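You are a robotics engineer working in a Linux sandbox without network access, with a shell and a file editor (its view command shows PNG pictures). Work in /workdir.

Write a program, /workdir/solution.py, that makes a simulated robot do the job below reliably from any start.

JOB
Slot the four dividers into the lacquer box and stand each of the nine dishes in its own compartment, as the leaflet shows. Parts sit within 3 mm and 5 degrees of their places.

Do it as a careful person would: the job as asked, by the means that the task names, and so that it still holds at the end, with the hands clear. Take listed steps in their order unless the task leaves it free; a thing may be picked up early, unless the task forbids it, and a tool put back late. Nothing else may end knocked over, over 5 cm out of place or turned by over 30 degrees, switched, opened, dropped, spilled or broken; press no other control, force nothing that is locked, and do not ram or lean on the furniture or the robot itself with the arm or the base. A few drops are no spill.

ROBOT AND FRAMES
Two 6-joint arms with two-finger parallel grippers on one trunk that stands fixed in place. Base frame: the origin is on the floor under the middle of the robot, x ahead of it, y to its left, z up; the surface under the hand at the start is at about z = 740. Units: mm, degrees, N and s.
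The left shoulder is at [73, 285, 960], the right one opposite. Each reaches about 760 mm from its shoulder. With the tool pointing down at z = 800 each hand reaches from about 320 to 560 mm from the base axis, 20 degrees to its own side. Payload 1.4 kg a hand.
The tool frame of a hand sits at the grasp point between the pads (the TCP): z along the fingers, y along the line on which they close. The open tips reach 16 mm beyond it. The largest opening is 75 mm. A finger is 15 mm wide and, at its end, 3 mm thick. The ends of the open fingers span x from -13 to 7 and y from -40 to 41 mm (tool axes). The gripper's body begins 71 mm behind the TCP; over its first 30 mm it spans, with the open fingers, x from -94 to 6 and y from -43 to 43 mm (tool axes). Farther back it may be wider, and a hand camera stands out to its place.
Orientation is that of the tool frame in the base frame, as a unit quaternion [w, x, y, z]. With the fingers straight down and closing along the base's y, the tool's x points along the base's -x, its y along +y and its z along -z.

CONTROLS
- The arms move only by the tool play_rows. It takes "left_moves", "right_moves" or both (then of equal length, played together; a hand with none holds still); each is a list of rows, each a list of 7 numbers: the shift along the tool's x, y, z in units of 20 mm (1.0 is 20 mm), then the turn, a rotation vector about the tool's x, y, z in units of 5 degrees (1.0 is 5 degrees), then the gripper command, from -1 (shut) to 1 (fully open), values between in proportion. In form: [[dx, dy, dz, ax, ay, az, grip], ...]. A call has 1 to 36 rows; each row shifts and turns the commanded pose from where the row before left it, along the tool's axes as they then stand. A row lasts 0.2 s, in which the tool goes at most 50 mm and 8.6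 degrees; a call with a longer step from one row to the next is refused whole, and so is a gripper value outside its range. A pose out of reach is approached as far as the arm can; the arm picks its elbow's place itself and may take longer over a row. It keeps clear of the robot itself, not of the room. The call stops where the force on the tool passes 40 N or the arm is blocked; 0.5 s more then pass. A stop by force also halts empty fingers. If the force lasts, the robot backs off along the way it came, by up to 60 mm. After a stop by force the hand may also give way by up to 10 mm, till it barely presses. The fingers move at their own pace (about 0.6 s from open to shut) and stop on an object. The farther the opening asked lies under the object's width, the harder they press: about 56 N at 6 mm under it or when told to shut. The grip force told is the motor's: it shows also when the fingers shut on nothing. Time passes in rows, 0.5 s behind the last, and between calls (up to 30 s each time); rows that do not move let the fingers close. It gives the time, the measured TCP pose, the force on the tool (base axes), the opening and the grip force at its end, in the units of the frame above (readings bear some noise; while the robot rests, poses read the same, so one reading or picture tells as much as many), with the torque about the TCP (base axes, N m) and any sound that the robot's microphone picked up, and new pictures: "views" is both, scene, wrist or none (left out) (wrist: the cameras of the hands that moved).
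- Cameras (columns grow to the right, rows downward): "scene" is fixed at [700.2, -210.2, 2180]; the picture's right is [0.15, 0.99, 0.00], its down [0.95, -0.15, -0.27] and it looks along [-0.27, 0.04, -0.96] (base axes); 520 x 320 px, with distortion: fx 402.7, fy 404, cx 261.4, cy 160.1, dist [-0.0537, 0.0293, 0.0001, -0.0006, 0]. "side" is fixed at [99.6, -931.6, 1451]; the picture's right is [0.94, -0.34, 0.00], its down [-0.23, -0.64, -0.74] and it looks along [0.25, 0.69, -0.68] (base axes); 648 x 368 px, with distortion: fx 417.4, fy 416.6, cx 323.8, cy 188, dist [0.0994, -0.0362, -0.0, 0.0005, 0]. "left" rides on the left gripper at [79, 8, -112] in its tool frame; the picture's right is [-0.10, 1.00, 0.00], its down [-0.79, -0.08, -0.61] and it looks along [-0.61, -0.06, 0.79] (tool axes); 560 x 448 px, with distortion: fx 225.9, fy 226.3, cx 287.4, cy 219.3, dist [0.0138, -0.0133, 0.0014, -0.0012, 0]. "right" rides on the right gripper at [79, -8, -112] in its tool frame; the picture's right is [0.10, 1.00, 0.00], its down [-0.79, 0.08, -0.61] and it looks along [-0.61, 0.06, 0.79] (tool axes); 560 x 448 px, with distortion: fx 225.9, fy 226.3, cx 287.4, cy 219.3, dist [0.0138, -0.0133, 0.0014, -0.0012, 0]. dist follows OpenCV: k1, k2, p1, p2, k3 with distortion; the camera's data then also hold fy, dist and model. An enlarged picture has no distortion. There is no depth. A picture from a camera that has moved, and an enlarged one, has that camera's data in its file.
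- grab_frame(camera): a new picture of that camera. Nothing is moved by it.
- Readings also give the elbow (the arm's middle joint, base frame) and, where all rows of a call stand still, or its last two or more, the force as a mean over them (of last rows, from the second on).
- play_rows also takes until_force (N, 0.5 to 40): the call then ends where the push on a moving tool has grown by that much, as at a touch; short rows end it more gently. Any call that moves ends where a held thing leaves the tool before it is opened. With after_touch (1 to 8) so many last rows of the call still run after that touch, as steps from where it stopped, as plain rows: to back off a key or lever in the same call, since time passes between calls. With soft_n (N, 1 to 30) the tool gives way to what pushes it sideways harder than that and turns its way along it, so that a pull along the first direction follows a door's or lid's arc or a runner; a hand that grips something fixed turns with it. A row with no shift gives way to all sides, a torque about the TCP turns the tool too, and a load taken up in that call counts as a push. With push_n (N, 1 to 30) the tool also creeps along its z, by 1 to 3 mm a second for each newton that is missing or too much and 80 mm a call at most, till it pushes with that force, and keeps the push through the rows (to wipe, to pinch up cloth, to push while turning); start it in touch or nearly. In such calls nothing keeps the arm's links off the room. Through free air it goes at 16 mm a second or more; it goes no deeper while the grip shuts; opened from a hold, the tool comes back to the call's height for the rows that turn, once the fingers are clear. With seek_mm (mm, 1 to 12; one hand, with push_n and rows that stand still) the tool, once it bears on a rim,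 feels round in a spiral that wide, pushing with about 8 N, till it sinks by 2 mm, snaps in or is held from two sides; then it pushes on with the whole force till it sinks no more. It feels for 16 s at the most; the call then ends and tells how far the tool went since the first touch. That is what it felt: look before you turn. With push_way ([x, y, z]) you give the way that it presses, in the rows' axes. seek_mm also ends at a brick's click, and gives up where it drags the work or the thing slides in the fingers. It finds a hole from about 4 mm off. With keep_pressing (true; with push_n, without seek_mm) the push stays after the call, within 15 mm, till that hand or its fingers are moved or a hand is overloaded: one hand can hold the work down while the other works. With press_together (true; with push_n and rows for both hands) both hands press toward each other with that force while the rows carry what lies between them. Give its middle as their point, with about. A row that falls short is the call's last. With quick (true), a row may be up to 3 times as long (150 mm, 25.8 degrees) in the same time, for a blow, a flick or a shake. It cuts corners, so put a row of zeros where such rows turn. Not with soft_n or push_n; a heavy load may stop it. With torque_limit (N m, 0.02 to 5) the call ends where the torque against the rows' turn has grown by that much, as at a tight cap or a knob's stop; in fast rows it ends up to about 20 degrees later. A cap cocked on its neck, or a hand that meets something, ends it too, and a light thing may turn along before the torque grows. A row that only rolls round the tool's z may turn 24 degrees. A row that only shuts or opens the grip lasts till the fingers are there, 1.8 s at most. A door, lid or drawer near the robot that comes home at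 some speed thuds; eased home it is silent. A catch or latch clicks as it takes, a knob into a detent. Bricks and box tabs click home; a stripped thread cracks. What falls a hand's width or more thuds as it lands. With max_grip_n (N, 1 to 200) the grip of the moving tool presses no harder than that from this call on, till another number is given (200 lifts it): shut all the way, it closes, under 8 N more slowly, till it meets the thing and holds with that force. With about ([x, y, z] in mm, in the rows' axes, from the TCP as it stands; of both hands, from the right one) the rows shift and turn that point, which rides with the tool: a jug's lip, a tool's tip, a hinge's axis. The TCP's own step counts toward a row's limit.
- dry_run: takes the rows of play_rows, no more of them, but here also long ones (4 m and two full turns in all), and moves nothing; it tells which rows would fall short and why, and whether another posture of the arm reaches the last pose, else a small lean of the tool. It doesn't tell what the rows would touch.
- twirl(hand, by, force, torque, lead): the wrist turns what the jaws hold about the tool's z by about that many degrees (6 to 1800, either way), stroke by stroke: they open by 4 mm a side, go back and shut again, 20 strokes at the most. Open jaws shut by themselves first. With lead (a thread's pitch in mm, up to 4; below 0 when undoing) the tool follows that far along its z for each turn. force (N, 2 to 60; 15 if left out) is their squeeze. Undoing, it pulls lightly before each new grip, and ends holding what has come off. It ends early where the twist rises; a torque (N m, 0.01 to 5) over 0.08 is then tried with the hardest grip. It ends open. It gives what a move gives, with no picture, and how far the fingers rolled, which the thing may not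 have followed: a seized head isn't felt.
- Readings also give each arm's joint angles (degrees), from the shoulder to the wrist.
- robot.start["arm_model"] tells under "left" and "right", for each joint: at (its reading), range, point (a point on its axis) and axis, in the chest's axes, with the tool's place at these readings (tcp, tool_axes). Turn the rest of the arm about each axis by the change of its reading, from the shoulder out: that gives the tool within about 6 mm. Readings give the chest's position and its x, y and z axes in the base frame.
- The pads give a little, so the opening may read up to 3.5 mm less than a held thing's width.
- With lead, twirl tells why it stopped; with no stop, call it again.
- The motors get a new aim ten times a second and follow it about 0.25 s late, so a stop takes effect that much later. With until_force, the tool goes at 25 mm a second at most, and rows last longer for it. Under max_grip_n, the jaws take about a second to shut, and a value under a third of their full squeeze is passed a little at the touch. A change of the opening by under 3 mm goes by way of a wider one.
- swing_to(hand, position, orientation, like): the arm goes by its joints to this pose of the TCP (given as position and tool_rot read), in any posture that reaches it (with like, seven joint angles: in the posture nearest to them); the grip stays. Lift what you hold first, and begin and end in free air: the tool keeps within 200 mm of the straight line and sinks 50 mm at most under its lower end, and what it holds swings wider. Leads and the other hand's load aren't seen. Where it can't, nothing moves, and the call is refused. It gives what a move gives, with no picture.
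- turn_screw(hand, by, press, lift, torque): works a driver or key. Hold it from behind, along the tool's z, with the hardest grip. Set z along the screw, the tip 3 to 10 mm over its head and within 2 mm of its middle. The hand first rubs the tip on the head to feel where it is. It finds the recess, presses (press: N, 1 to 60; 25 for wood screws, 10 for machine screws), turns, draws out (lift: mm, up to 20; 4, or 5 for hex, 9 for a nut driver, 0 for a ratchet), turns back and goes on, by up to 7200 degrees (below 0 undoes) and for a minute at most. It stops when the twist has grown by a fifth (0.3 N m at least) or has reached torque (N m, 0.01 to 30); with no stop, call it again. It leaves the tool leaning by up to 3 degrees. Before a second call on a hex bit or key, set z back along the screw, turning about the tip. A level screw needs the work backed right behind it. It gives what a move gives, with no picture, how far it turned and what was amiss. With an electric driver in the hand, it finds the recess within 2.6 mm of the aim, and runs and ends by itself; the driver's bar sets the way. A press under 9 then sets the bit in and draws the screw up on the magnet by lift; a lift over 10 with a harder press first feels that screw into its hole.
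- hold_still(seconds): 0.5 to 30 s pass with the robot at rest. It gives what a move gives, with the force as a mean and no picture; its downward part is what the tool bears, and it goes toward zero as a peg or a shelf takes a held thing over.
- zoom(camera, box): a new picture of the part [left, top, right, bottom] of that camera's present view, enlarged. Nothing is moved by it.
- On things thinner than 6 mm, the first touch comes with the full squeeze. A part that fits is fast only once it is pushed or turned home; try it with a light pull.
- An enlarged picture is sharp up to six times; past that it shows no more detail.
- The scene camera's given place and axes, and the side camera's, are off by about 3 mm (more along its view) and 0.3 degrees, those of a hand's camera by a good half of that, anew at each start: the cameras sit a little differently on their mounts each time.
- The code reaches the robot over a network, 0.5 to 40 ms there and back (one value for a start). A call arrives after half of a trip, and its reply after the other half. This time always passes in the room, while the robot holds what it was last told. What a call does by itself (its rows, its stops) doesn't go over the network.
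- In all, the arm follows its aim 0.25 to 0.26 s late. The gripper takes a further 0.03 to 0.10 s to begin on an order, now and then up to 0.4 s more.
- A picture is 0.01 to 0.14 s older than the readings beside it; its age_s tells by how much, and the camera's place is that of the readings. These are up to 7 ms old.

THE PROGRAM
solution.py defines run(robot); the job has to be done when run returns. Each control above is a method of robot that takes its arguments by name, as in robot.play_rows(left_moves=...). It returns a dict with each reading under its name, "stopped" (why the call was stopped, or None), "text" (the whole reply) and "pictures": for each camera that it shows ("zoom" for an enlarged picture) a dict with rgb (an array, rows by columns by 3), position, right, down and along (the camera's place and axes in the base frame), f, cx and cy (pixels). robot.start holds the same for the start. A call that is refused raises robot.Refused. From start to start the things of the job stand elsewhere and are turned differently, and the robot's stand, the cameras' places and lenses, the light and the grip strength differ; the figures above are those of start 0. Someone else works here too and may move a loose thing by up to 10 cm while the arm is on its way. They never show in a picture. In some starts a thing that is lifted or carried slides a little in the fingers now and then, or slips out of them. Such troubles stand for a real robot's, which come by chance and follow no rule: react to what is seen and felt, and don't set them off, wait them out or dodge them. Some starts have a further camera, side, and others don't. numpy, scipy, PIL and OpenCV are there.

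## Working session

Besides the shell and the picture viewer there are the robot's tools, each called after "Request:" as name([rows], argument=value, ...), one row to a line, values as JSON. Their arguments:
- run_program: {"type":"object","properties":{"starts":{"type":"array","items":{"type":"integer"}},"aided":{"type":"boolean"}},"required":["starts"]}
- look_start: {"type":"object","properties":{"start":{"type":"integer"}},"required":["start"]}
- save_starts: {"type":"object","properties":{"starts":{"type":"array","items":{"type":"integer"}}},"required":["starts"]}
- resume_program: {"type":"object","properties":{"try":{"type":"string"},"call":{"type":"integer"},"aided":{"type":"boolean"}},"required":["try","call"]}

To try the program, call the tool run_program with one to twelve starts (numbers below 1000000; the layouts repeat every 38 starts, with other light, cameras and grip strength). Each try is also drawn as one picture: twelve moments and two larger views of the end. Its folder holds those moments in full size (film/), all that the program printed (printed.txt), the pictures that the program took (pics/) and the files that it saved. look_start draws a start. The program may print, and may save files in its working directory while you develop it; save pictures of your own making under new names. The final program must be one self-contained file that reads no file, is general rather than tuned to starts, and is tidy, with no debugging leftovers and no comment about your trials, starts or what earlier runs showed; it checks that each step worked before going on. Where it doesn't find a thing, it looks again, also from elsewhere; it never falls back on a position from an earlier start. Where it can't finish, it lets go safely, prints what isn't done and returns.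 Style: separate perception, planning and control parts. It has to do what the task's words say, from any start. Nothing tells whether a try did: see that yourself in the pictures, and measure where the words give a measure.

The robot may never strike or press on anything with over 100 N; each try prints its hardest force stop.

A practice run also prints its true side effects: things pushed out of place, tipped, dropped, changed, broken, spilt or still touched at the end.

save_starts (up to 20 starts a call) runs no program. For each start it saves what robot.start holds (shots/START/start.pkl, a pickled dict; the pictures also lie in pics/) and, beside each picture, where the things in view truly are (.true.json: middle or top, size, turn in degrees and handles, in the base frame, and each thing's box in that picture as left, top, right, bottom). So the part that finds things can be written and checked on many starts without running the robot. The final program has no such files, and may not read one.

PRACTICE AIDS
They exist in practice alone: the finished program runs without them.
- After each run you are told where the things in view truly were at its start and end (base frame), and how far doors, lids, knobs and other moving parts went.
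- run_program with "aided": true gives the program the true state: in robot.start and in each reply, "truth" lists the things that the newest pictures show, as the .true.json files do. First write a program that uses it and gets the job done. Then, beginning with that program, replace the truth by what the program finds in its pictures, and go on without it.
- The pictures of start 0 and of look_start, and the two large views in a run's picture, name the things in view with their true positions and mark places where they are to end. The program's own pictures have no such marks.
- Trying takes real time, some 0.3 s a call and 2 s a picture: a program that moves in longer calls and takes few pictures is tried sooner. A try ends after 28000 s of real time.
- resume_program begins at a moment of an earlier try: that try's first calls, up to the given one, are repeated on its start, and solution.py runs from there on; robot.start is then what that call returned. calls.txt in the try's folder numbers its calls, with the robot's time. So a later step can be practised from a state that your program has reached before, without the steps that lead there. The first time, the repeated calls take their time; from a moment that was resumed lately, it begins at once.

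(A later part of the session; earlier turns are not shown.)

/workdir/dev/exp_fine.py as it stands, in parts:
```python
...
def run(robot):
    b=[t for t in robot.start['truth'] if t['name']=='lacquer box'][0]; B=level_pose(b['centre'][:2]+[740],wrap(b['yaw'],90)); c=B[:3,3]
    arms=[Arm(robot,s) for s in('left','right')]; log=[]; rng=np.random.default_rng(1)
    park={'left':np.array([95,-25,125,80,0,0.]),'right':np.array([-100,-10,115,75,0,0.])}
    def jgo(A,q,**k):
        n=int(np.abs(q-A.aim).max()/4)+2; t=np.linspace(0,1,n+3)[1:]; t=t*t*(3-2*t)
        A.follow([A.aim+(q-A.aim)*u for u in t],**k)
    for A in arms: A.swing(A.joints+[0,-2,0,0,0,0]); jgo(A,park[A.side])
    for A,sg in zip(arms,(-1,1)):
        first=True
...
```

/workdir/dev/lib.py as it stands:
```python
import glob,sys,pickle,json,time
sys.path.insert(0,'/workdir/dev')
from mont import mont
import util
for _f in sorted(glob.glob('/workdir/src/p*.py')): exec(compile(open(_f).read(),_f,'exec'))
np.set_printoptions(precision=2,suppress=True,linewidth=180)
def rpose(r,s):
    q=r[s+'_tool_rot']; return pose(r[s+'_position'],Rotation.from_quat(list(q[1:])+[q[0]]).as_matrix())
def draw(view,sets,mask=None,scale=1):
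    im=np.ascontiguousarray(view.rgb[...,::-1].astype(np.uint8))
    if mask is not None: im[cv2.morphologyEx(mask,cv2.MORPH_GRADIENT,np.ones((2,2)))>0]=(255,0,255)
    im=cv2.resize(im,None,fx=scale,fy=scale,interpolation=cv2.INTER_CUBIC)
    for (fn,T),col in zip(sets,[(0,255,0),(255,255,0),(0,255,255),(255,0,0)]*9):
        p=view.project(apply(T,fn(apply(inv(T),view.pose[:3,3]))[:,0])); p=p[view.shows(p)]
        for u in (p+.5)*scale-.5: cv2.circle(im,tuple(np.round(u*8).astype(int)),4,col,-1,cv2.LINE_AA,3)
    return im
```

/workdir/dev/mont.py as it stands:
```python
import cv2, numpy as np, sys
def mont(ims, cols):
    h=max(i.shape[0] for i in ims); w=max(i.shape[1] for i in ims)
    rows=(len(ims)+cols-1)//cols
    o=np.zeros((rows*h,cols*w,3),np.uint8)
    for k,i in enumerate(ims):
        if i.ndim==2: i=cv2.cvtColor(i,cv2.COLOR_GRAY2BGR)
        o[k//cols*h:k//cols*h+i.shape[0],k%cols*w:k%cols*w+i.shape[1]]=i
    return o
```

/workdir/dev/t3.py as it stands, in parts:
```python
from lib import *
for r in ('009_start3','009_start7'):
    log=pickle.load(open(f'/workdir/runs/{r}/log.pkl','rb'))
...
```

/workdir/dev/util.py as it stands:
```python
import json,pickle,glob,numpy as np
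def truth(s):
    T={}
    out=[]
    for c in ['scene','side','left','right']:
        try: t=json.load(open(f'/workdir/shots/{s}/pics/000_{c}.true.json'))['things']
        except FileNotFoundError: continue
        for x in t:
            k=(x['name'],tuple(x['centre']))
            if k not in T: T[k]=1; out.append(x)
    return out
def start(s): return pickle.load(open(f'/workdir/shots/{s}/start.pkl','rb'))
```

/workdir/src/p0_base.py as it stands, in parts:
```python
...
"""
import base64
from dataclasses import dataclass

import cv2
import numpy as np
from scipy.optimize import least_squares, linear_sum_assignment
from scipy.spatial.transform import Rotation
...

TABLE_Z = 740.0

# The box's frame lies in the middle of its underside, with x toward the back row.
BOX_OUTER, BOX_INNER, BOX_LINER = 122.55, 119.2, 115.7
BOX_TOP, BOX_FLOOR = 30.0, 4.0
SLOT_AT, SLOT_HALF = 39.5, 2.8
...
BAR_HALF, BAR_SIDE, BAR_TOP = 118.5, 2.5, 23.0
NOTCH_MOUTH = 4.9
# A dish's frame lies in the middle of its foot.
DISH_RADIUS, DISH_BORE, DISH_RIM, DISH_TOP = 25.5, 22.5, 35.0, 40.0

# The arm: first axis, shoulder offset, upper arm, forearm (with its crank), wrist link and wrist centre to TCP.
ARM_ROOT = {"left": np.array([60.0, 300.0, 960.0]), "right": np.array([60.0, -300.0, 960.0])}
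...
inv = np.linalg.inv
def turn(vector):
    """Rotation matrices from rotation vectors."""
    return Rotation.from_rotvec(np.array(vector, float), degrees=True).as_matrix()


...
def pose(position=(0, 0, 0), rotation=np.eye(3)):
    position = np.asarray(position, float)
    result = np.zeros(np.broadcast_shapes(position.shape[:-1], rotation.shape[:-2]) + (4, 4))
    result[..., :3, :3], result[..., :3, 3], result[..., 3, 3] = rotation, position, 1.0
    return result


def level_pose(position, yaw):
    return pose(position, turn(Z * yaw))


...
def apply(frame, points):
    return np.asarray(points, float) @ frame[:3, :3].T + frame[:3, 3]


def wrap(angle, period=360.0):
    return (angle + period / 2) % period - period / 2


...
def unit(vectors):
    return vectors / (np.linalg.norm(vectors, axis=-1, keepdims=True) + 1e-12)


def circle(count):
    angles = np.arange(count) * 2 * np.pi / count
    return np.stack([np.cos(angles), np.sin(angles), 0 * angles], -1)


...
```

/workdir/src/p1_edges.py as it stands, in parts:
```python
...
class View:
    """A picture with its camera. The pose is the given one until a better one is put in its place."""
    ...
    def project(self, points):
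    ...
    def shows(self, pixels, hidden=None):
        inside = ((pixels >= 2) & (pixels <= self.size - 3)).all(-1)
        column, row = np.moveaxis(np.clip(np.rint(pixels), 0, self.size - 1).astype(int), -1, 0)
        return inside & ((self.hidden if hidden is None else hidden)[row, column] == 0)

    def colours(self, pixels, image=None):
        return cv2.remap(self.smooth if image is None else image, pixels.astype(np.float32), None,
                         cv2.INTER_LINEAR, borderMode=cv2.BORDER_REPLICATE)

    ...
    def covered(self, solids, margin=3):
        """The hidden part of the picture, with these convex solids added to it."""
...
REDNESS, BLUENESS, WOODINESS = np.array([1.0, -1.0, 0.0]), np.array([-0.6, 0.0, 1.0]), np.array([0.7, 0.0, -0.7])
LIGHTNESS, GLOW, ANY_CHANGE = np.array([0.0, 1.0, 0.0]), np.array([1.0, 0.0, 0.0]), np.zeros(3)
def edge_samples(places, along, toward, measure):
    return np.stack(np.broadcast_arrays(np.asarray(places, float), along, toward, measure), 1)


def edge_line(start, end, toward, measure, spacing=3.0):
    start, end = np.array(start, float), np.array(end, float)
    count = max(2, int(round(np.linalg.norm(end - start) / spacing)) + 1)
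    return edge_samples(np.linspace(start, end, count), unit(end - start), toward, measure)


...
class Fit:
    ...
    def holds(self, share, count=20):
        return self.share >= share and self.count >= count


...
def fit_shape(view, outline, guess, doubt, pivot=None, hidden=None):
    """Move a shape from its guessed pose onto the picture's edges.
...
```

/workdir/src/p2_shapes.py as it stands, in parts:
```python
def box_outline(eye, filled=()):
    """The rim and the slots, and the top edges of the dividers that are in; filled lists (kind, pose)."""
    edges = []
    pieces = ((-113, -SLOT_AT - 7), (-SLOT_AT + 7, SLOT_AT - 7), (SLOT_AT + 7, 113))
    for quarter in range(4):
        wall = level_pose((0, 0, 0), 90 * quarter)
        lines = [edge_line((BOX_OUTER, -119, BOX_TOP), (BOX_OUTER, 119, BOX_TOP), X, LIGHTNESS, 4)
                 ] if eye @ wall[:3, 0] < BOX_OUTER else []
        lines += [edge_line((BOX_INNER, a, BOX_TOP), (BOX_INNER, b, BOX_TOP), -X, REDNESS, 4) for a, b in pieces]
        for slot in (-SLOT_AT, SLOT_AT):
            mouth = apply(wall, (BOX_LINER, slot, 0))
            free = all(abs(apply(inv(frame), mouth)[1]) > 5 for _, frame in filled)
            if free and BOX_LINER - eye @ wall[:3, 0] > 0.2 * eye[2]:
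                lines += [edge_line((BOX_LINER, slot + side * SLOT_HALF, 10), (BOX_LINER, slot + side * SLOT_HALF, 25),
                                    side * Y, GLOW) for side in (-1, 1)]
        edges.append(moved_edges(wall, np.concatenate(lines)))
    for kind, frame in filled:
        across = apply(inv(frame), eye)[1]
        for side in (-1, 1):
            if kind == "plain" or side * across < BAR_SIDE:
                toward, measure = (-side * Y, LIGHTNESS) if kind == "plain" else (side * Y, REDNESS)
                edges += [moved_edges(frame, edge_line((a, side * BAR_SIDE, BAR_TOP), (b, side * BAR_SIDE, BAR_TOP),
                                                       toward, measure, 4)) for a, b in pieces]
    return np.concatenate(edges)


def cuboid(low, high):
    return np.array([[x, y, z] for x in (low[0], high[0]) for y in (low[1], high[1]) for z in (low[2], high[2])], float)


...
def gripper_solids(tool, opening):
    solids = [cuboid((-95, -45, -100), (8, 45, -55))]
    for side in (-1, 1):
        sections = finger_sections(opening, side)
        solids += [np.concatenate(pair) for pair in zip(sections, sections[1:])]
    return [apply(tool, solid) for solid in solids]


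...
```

View /workdir/dev/b.png

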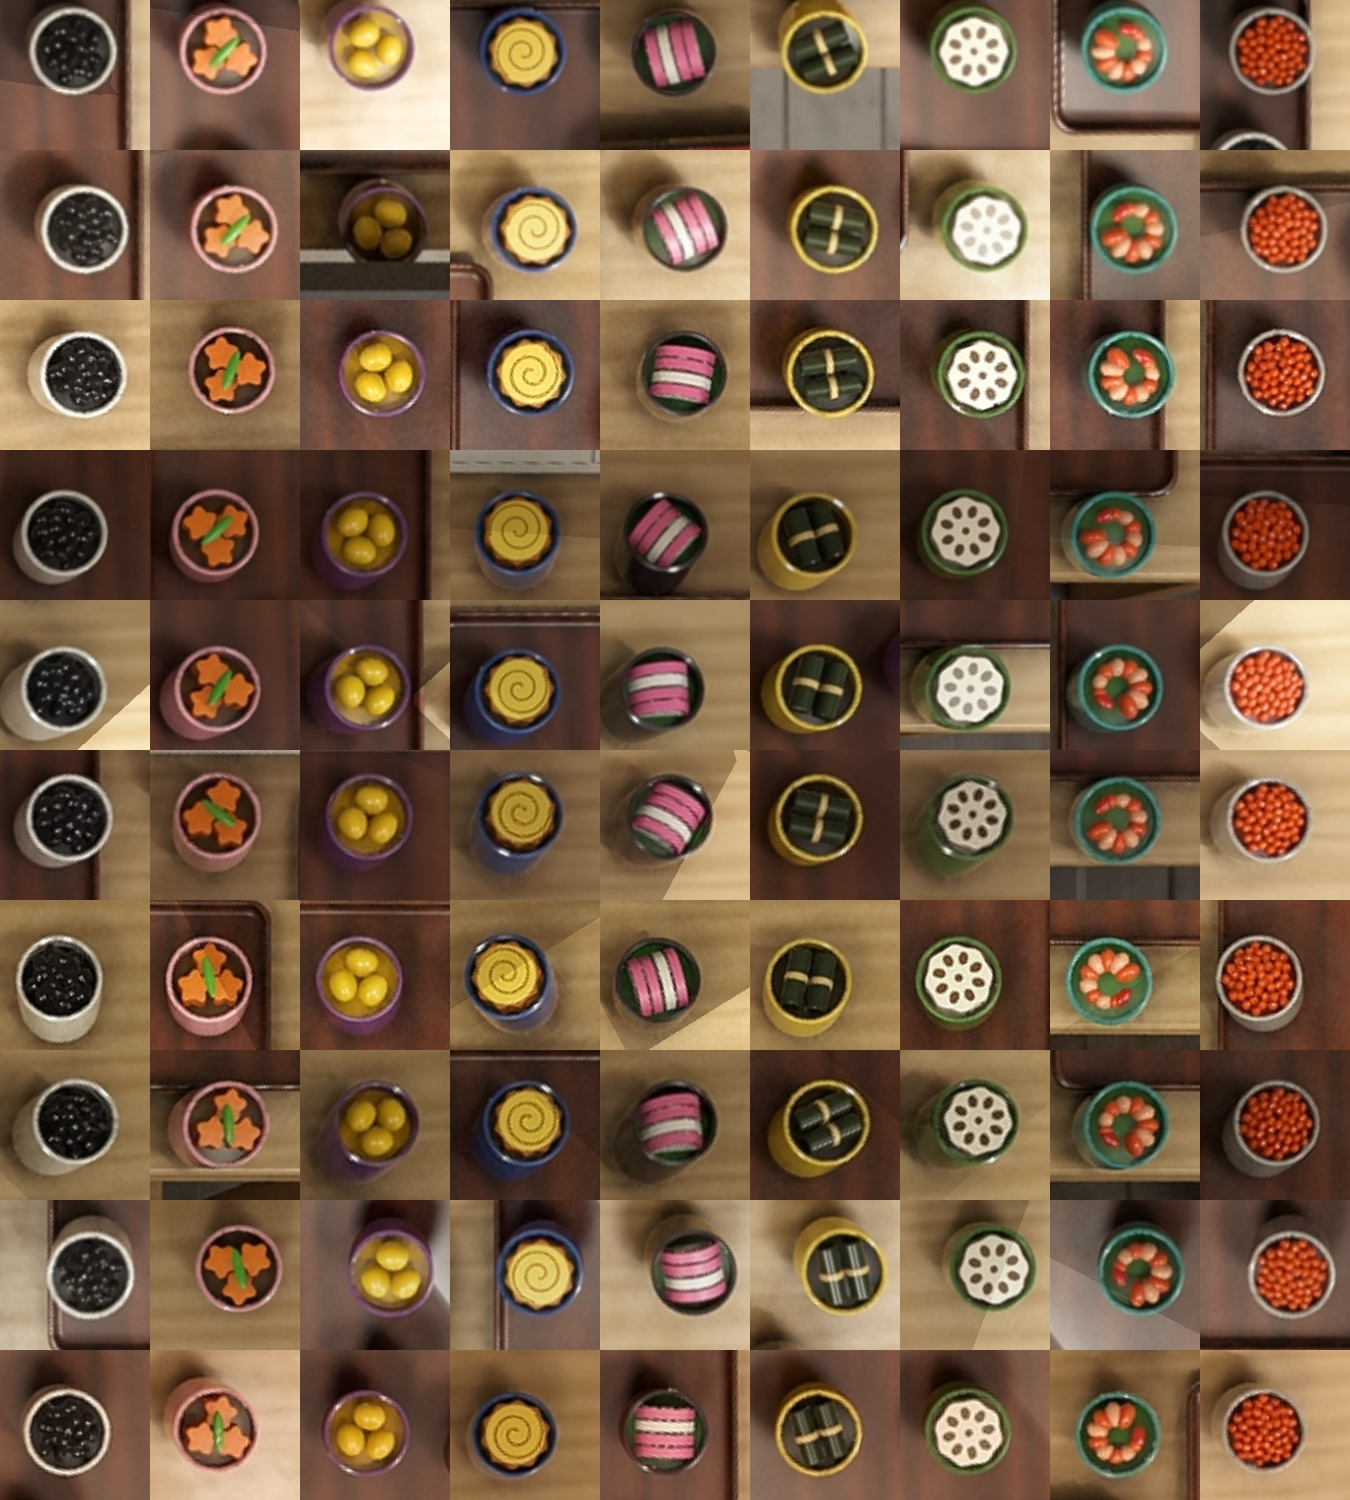

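```bash
cd /workdir && cat > src/p3_survey.py <<'E'


# ======================================================================================================
# Perception: the table as the fixed camera shows it
# ======================================================================================================

# How each dish looks from above: red, green, blue and their spread in rings from its middle out to its rim.
DISH_RINGS = (0, 7, 13, 18, 22, 25.5)
DISH_LOOKS = {
#LOOKS
}


def stitched(whole, tiles, scale):
    """One sharp view from enlarged parts of a picture, each brought to the exposure of the whole."""
    def lens(view):
        return np.array([[view.focal[0], 0, view.centre[0]], [0, view.focal[1], view.centre[1]], [0, 0, 1]]
                        ) @ view.pose[:3, :3].T

    size = tuple(int(length) for length in whole.size * scale)
    total, weights = np.zeros(size[::-1] + (3,), np.float32), np.full(size[::-1] + (1,), 1e-6, np.float32)
    for tile in tiles:
        pixels = np.stack(np.meshgrid(*map(np.arange, tile.size)), -1)
        rays = np.dstack([pixels, np.ones(pixels.shape[:2])]) @ inv(lens(tile)).T
        wanted = whole.colours(whole.project(whole.pose[:3, 3] + 1000 * rays))
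        gain = (cv2.blur(wanted, (81, 81)) + 2) / (cv2.blur(tile.rgb, (81, 81)) + 2)
        weight = np.minimum(pixels, tile.size - 1 - pixels).min(-1, keepdims=True).astype(np.float32)
        warp = np.diag([scale, scale, 1.0]) @ lens(whole) @ inv(lens(tile))
        total += cv2.warpPerspective(tile.rgb * gain * weight, warp, size)
        weights += cv2.warpPerspective(weight, warp, size)[..., None]
    right, down, along, position = whole.pose[:3].T
    (focal_x, focal_y), (centre_x, centre_y) = whole.focal * scale, whole.centre * scale
    return View(dict(rgb=total / weights, position=position, right=right, down=down, along=along,
                     f=focal_x, fy=focal_y, cx=centre_x, cy=centre_y))


class Chart:
    """A view redrawn on a level plane. Rows run along x and columns along y."""

    def __init__(self, view, height, step, low=WORK_AREA[0], high=WORK_AREA[1]):
        self.step = step
        self.places = np.dstack(np.meshgrid(np.arange(low[0], high[0], step), np.arange(low[1], high[1], step),
                                            [height], indexing="ij"))
        pixels = view.project(self.places)
        self.rgb = view.colours(pixels) * view.shows(pixels)[..., None]
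        self.red, self.green, self.blue = np.moveaxis(self.rgb, -1, 0)

    def offsets(self, reach, yaw=0.0):
        """The coordinates of a kernel's cells, in axes turned by yaw."""
        span = np.arange(-int(reach / self.step), int(reach / self.step) + 1) * self.step
        return np.moveaxis(np.dstack(np.meshgrid(span, span, indexing="ij")) @ turn(Z * yaw)[:2, :2], -1, 0)

    @staticmethod
    def mean_under(image, cells):
        return cv2.filter2D(image.astype(np.float32), -1, (cells / cells.sum()).astype(np.float32),
                            borderType=cv2.BORDER_CONSTANT)

    def rectangles(self, mask, half, border, yaws):
        """For each cell, how well a rectangle there is filled by the mask with a free border, and its best yaw."""
        scores = []
        for yaw in yaws:
            along, across = self.offsets(np.hypot(*half) + 1.5 * border, yaw)
            beyond = np.maximum(np.abs(along) - half[0], np.abs(across) - half[1])
            scores.append(self.mean_under(mask, beyond <= 0) - self.mean_under(mask, (beyond > 0) & (beyond <= border)))
        return np.max(scores, 0), np.asarray(yaws)[np.argmax(scores, 0)]

    def peaks(self, score, least, spacing):
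        """The cells that are the best of their neighbourhood, the best first."""
        window = np.ones((2 * int(spacing / self.step) + 1,) * 2, np.uint8)
        cells = np.argwhere((score >= least) & (score == cv2.dilate(score, window)))
        return sorted(map(tuple, cells), key=lambda cell: -score[cell])


def best_fit(view, outline, guesses, doubt):
    return max((fit_shape(view, outline, guess, doubt) for guess in guesses),
               key=lambda fit: fit.share, default=Fit(np.eye(4), 0.0, 0))


def find_box(view, filled):
    """The box's pose, or None. filled lists the dividers that are in it."""
    chart = Chart(view, TABLE_Z + BOX_TOP, 4.0)
    lacquer = np.clip((chart.red - chart.green - 2 * np.abs(chart.green - chart.blue) - 25) / 40, 0, 1)
    score, yaw = chart.rectangles(lacquer, (BOX_INNER, BOX_INNER), 16, range(-45, 45, 3))
    guesses = [level_pose(chart.places[cell] - Z * BOX_TOP, yaw[cell]) for cell in chart.peaks(score, 0.15, 40)[:3]]
    fit = best_fit(view, lambda eye: box_outline(eye, filled), guesses, (5, 5, 0.01, 0.01, 0.01, 2))
    return fit.pose if fit.holds(0.5) else None


def find_leaflet(view):
    """The pose of the middle of the leaflet's lower edge, or None."""
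    chart = Chart(view, TABLE_Z, 4.0)
    paper = (chart.blue > 0.72 * chart.red) & (chart.blue < 1.1 * chart.red) & (chart.blue > 85)
    guesses = []
    for yaw in range(-20, 21, 10):
        back, along = chart.offsets(LEAFLET_HALF + 50, yaw)
        sheet = (back > 0) & (back < 50) & (np.abs(along) < LEAFLET_HALF)
        around = (back > -25) & (back < 50) & (np.abs(along) < LEAFLET_HALF + 35) & ~sheet
        score = chart.mean_under(paper, sheet) - chart.mean_under(paper, around)
        guesses += [level_pose(chart.places[cell], yaw) for cell in chart.peaks(score, 0.15, 40)[:2]]
    fit = best_fit(view, leaflet_outline, guesses, (10, 12, 0.01, 0.01, 0.01, 4))
    return fit.pose if fit.holds(0.5) else None


def find_racked_bars(view):
    """The dividers that stand on the blue tray, as (kind, pose)."""
    chart = Chart(view, TRAY_Z + BAR_TOP / 2, 2.5)
    tray = (chart.blue > 1.05 * chart.red).astype(np.uint8)
    gaps = cv2.morphologyEx(tray, cv2.MORPH_BLACKHAT, np.ones((13, 13), np.uint8))
    score, yaw = chart.rectangles(gaps, (BAR_HALF, 6), 12, range(-40, 41, 2))
    bars = []
    for cell in chart.peaks(score, 0.15, 25)[:8]:
        guess = level_pose(chart.places[cell] - Z * BAR_TOP / 2, yaw[cell])
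        fits = {kind: fit_shape(view, partial(bar_outline, kind=kind, ground="tray"), guess, (4, 3, 0.01, 0.01, 0.01, 1))
                for kind in ("plain", "black")}
        kind = "plain" if looks_plain(view, fits["plain"].pose) else "black"
        if fits[kind].holds(0.55) and all(np.linalg.norm((fits[kind].pose - other)[:3, 3]) > 20 for _, other in bars):
            bars.append((kind, fits[kind].pose))
    return bars


def looks_plain(view, bar):
    top = apply(bar, np.linspace((-100, 0, BAR_TOP), (100, 0, BAR_TOP), 40))
    red, green, blue = np.median(view.colours(view.project(top)[None])[0], 0)
    return green > 1.1 * blue + 8


def ring_looks(chart):
    """For each cell, the mean colour and its spread in each ring round it."""
    radius = np.hypot(*chart.offsets(DISH_RINGS[-1]))
    layers = np.dstack([chart.rgb, (chart.rgb ** 2).sum(-1)])
    rings = np.stack([chart.mean_under(layers, (radius >= inner) & (radius < outer))
                      for inner, outer in zip(DISH_RINGS, DISH_RINGS[1:])], 2)
    rings[..., 3] = np.sqrt(np.maximum(rings[..., 3] - (rings[..., :3] ** 2).sum(-1), 0))
    return rings


def dish_likeness(chart):
    """For each dish and cell, how alike the rings round the cell are to that dish, whatever the light."""
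    def pattern(rings):
        level = rings[..., :3].mean((-1, -2), keepdims=True) * np.float32([1, 1, 1, 0])
        flat = (rings - level).reshape(rings.shape[:-2] + (-1,))
        return flat / np.hypot(np.linalg.norm(flat, axis=-1, keepdims=True), 20)

    seen = pattern(ring_looks(chart))
    return {name: seen @ pattern(np.float32(look)) for name, look in DISH_LOOKS.items()}


def find_dishes(view):
    """The pose of each dish that can be seen standing."""
    chart = Chart(view, TRAY_Z - 2 + DISH_RIM, 1.6)
    sightings = [(score[cell], name, chart.places[cell] - Z * DISH_RIM)
                 for name, score in dish_likeness(chart).items() for cell in chart.peaks(score, 0.8, 20)[:4]]
    dishes = {}
    for _, name, place in sorted(sightings, key=lambda sighting: -sighting[0]):
        if name not in dishes and all(np.linalg.norm(place - other[:3, 3]) > 45 for other in dishes.values()):
            fit = fit_shape(view, dish_outline, pose(place), (1.5, 1.5, 0.01, 0.01, 0.01, 0.01))
            if fit.holds(0.5):
                dishes[name] = fit.pose
    return dishes
E
cd dev && python3 - <<'E'
from lib import *
ims=[]
for f,b in [('006_start3/pics/047_right',(0,0,130,110)),('006_start3/pics/047_right',(0,140,130,250)),('006_start3/pics/012_left',(430,110,560,220)),('006_start3/pics/041_right',(50,0,180,110))]:
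    im=cv2.imread(f'../runs/{f}.png')[b[1]:b[3],b[0]:b[2]]; ims.append(cv2.resize(im,None,fx=3.5,fy=3.5,interpolation=cv2.INTER_CUBIC))
z=[cv2.imread(f) for f in sorted(glob.glob('../runs/006_start3/pics/00*zoom.png'))]
cv2.imwrite('a.png',mont(ims+z,3))
E
```

```text
Traceback (most recent call last):
  File "<stdin>", line 1, in <module>
  File "/workdir/dev/lib.py", line 5, in <module>
    for _f in sorted(glob.glob('/workdir/src/p*.py')): exec(compile(open(_f).read(),_f,'exec'))
                                                       ~~~~^^^^^^^^^^^^^^^^^^^^^^^^^^^^^^^^^^^^
  File "/workdir/src/p3_survey.py", line 37, in <module>
    class Chart:
  File "/workdir/src/p3_survey.py", line 40, in Chart
    def __init__(self, view, height, step, low=WORK_AREA[0], high=WORK_AREA[1]):
                                               ^^^^^^^^^
NameError: name 'WORK_AREA' is not defined
```

View /workdir/dev/a.png

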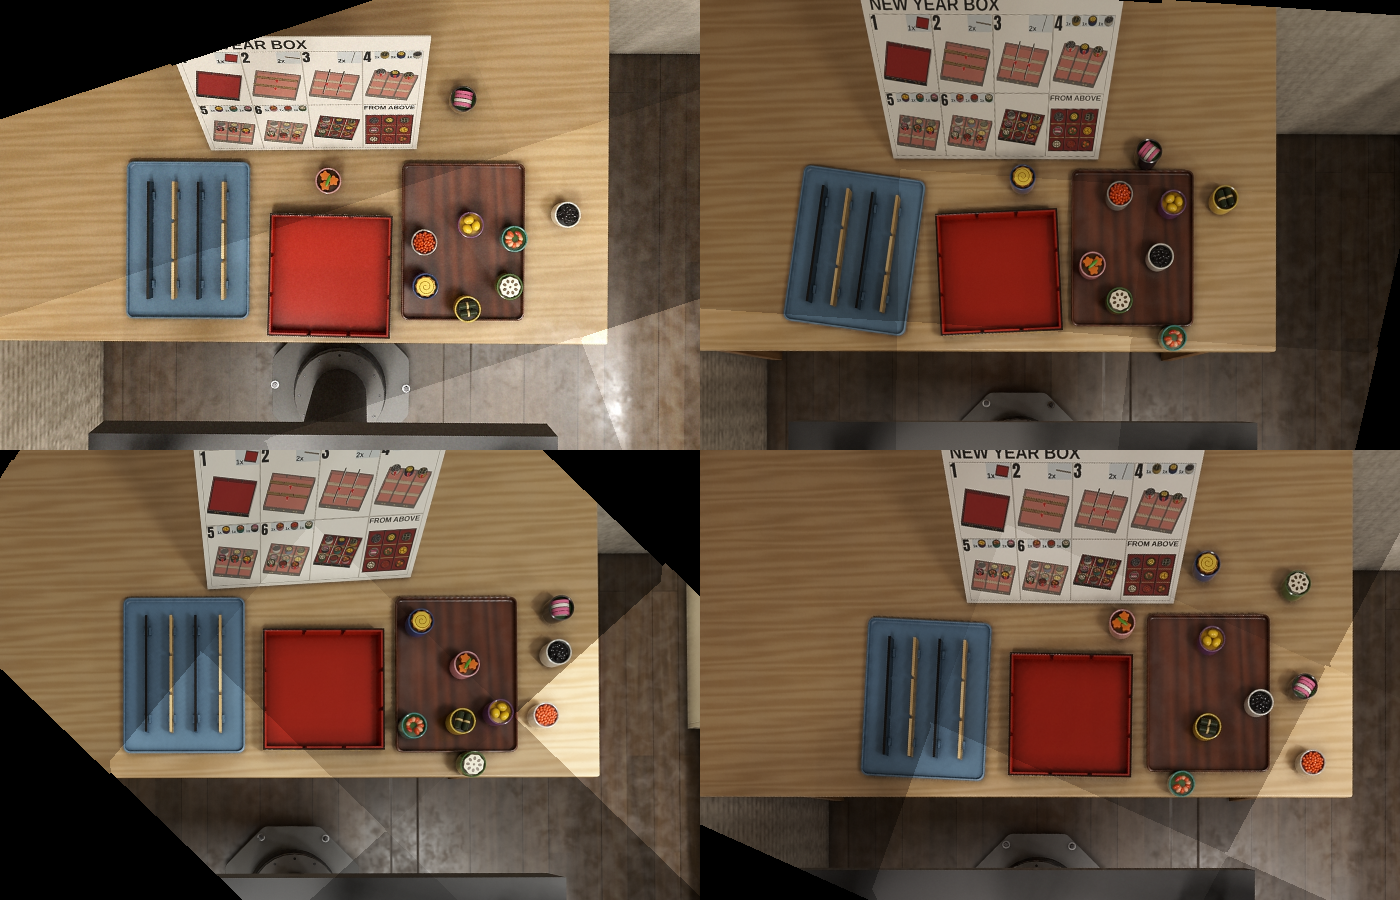

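```bash
cd /workdir && python3 - <<'E'
s=open('src/p0_base.py').read()
s=s.replace("import base64\nfrom dataclasses import dataclass\n","import itertools\nfrom dataclasses import dataclass, field\nfrom functools import partial\n")
s=s.replace("from scipy.optimize import least_squares, linear_sum_assignment","from scipy.optimize import least_squares")
s=s.replace("TABLE_Z = 740.0\n","TABLE_Z, TRAY_Z, TRAY_RIM_Z = 740.0, 744.0, 753.0\nWORK_AREA = ((60, -800), (980, 720))\n")
s=s.replace("# The arm: first axis","# The leaflet's frame lies in the middle of its lower edge, with x toward its back.\nLEAFLET_HALF, LEAFLET_LENGTH, LEAFLET_LEAN = 210.0, 297.0, 27.0\n\n# The arm: first axis")
open('src/p0_base.py','w').write(s)
s=open('src/p2_shapes.py').read()
s=s.replace('''def cuboid(low, high):''','''def bar_outline(eye, kind, ground):
    """A divider's silhouette against the tray or the box, and the bright top face of a plain one."""
    contrast = BAR_CONTRAST[kind, ground]
    half, middle = np.array([BAR_HALF, BAR_SIDE, BAR_TOP / 2]), Z * BAR_TOP / 2
    edges = []
    for first, second in itertools.combinations((X, -X, Y, -Y, -Z, Z), 2):
        along = np.cross(first, second)
        seen = [(eye - middle) @ face > half @ np.abs(face) for face in (first, second)]
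        crease = all(seen) and kind == "plain" and second[2] > 0
        if along.any() and (seen[0] != seen[1] or crease):
            centre, reach = middle + half * (first + second), (half - 0.8) * along
            edges.append(edge_line(centre - reach, centre + reach, -first if seen[1] else -second,
                                   LIGHTNESS if crease else contrast, 0.7 if along[1] else 2.5))
    edges = np.concatenate(edges)
    in_notch = (np.abs(np.abs(edges[:, 0, 0]) - SLOT_AT) < NOTCH_MOUTH) & ((edges[:, 0, 2] > 1) == (kind == "plain"))
    return edges[~in_notch]


def dish_outline(eye):
    """The silhouette of a dish's rounded lip, of its wall and of its foot."""
    outward = circle(72)
    along = np.cross(Z, outward)
    crest = outward * (DISH_RADIUS - DISH_LIP) + Z * (DISH_RIM - DISH_LIP)
    across = unit(np.cross(along, crest - eye))
    edges = [edge_samples(crest + DISH_LIP * normal, along, normal, ANY_CHANGE)[normal[:, 2] > -0.25]
             for normal in (across, -across)]
    distance, bearing = np.hypot(*eye[:2]), np.degrees(np.arctan2(eye[1], eye[0]))
    if distance > DISH_RADIUS + 0.2 * eye[2]:
        for side in (-1, 1):
            flank = turn(Z * (bearing + side * np.degrees(np.arccos(DISH_RADIUS / distance)))) @ X * DISH_RADIUS
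            edges.append(edge_line(flank + Z * 4, flank + Z * (DISH_RIM - 4), flank, ANY_CHANGE))
        edges.append(edge_samples(outward * (DISH_RADIUS - 0.5) + Z, along, outward, ANY_CHANGE)
                     [outward @ eye > DISH_RADIUS][::2])
    return np.concatenate(edges)


def leaflet_outline(eye):
    up = turn(Y * LEAFLET_LEAN) @ Z * LEAFLET_LENGTH
    sides = [edge_line(side * LEAFLET_HALF, side * LEAFLET_HALF + up, -side, Z, 6) for side in (Y, -Y)]
    return np.concatenate(sides + [edge_line(-Y * LEAFLET_HALF, Y * LEAFLET_HALF, unit(up), Z, 6)])


def cuboid(low, high):''')
s=s.replace("def box_outline",'''BAR_CONTRAST = {("plain", "tray"): WOODINESS, ("plain", "box"): LIGHTNESS,
                ("black", "tray"): -BLUENESS, ("black", "box"): -REDNESS}


def box_outline''',1)
open('src/p2_shapes.py','w').write(s)
s=open('src/p0_base.py').read()
s=s.replace("DISH_RADIUS, DISH_BORE, DISH_RIM, DISH_TOP = 25.5, 22.5, 35.0, 40.0","DISH_RADIUS, DISH_LIP, DISH_RIM, DISH_TOP = 25.5, 1.4, 35.0, 40.0")
open('src/p0_base.py','w').write(s)
E
cd dev && python3 - <<'E'
from lib import *
ims=[]
for f,b in [('006_start3/pics/047_right',(0,0,130,110)),('006_start3/pics/047_right',(0,140,130,250)),('006_start3/pics/012_left',(430,110,560,220)),('006_start3/pics/041_right',(50,0,180,110)),('007_start3/pics/128_left',(230,70,360,180)),('007_start3/pics/128_left',(430,0,560,110))]:
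    im=cv2.imread(f'../runs/{f}.png')[b[1]:b[3],b[0]:b[2]]; ims.append(cv2.resize(im,None,fx=3.5,fy=3.5,interpolation=cv2.INTER_CUBIC))
cv2.imwrite('a.png',mont(ims,3))
E
```

```text
(no output)
```

View /workdir/dev/a.png

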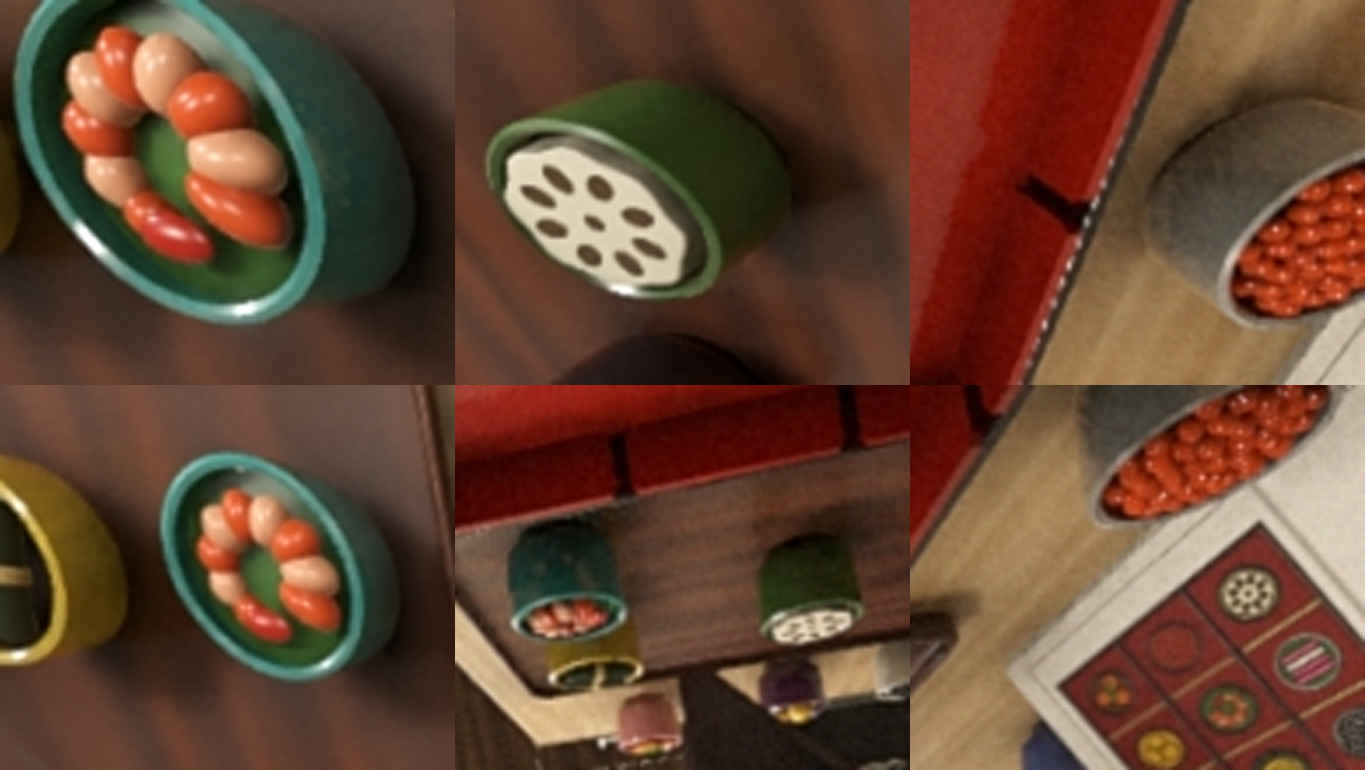

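```bash
cd /workdir/dev && ls ../runs/009_start3/pics | grep png | tr '\n' ' ' | cut -c1-600; cat ../runs/009_start3/pics/012_left.json; cat >> lib.py <<'E'
def load(f):
    d=json.load(open(f[:-4]+'.json')); d['rgb']=cv2.imread(f)[...,::-1]; return d
def truths(run):
    L=pickle.load(open(run+'/log.pkl','rb')); return L
E
cat > t6.py <<'E'
from lib import *
# unwrap dish silhouettes on the plane through its axis, from calibrated views
out=[]
for run,s in (('009_start3',3),('009_start7',7)):
    T=util.truth(s); b=[t for t in T if t['name']=='lacquer box'][0]; B=level_pose(b['centre'][:2]+[740],wrap(b['yaw'],90))
    for f in sorted(glob.glob(f'../runs/{run}/pics/*right.png'))[2:18]:
        v=View(load(f)); tool=v.pose@inv(pose([78.94,-7.83,-112.36],turn([-30.58,-27.71,81.1])))
        v.hidden=v.covered(gripper_solids(tool,75))
        fit=fit_shape(v,box_outline,B,[8,8,8,3,3,3],tool)
        if fit.share<.85: continue
        v.pose=B@inv(fit.pose)@v.pose
        for t in T:
            if 'dish' in t['name']:
                c=np.array(t['centre'][:2]+[t['foot_top_z'][0]]); e=v.pose[:3,3]-c
                if not v.shows(v.project(c+cuboid((-25,-25,0),(25,25,40)))).all(): continue
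                out.append((np.linalg.norm(e),np.degrees(np.arctan2(e[2]-20,np.hypot(*e[:2]))),v,c,t['name']))
out.sort(key=lambda o:o[0]+4*o[1])
ims=[];seen={}
for d,el,v,c,n in out:
    if seen.get(n,0)>=2: continue
    seen[n]=seen.get(n,0)+1
    e=unit(v.pose[:3,3]-c-Z*20); r=unit(np.cross(Z,e)); u=np.cross(e,r)
    a=np.arange(-40,40,.2); P=c+Z*20+a[None,:,None]*r-a[:,None,None]*u
    im=np.ascontiguousarray(cv2.remap(v.rgb,v.project(P).astype(np.float32),None,cv2.INTER_CUBIC).clip(0,255)[...,::-1].astype(np.uint8))
    eye=v.pose[:3,3]
    for z,rad in((40,24),(0,22),(10,25)):
        q=c+circle(60)*rad+Z*z; q=eye+(q-eye)*(((c+Z*20-eye)@e)/((q-eye)@e))[:,None]-c-Z*20
        for p in np.c_[q@r+40,40-q@u]*5: cv2.circle(im,tuple(p.astype(int)),1,(0,255,0),-1)
    cv2.putText(im,'%d %d'%(d,el),(5,20),0,.6,(255,255,255)); ims.append(im)
cv2.imwrite('a.png',mont(ims[:8],4))
E
python3 t6.py
```

```text
000_left.png 000_right.png 000_scene.png 000_side.png 011_left.png 012_left.png 015_left.png 018_left.png 020_left.png 023_left.png 025_left.png 028_left.png 030_left.png 033_left.png 035_left.png 038_left.png 040_left.png 043_left.png 045_left.png 048_left.png 050_left.png 052_left.png 054_left.png 057_left.png 059_left.png 061_left.png 063_left.png 066_left.png 068_left.png 070_left.png 072_left.png 075_left.png 077_left.png 079_left.png 081_left.png 084_left.png 086_left.png 088_left.png 090_left.png 093_left.png 095_left.png 097_left.png 099_left.png 102_left.png 104_left.png 106_left.png 
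{"position": [306.0, 39.9, 1007.3], "right": [0.4281, 0.9037, 0.0127], "down": [0.5988, -0.2941, 0.7449], "along": [0.6769, -0.3113, -0.667], "f": 225.9, "cx": 287.4, "cy": 219.3, "fy": 226.3, "dist": [0.0138, -0.0133, 0.0014, -0.0012, 0], "model": "radial", "age_s": 0.032}
```

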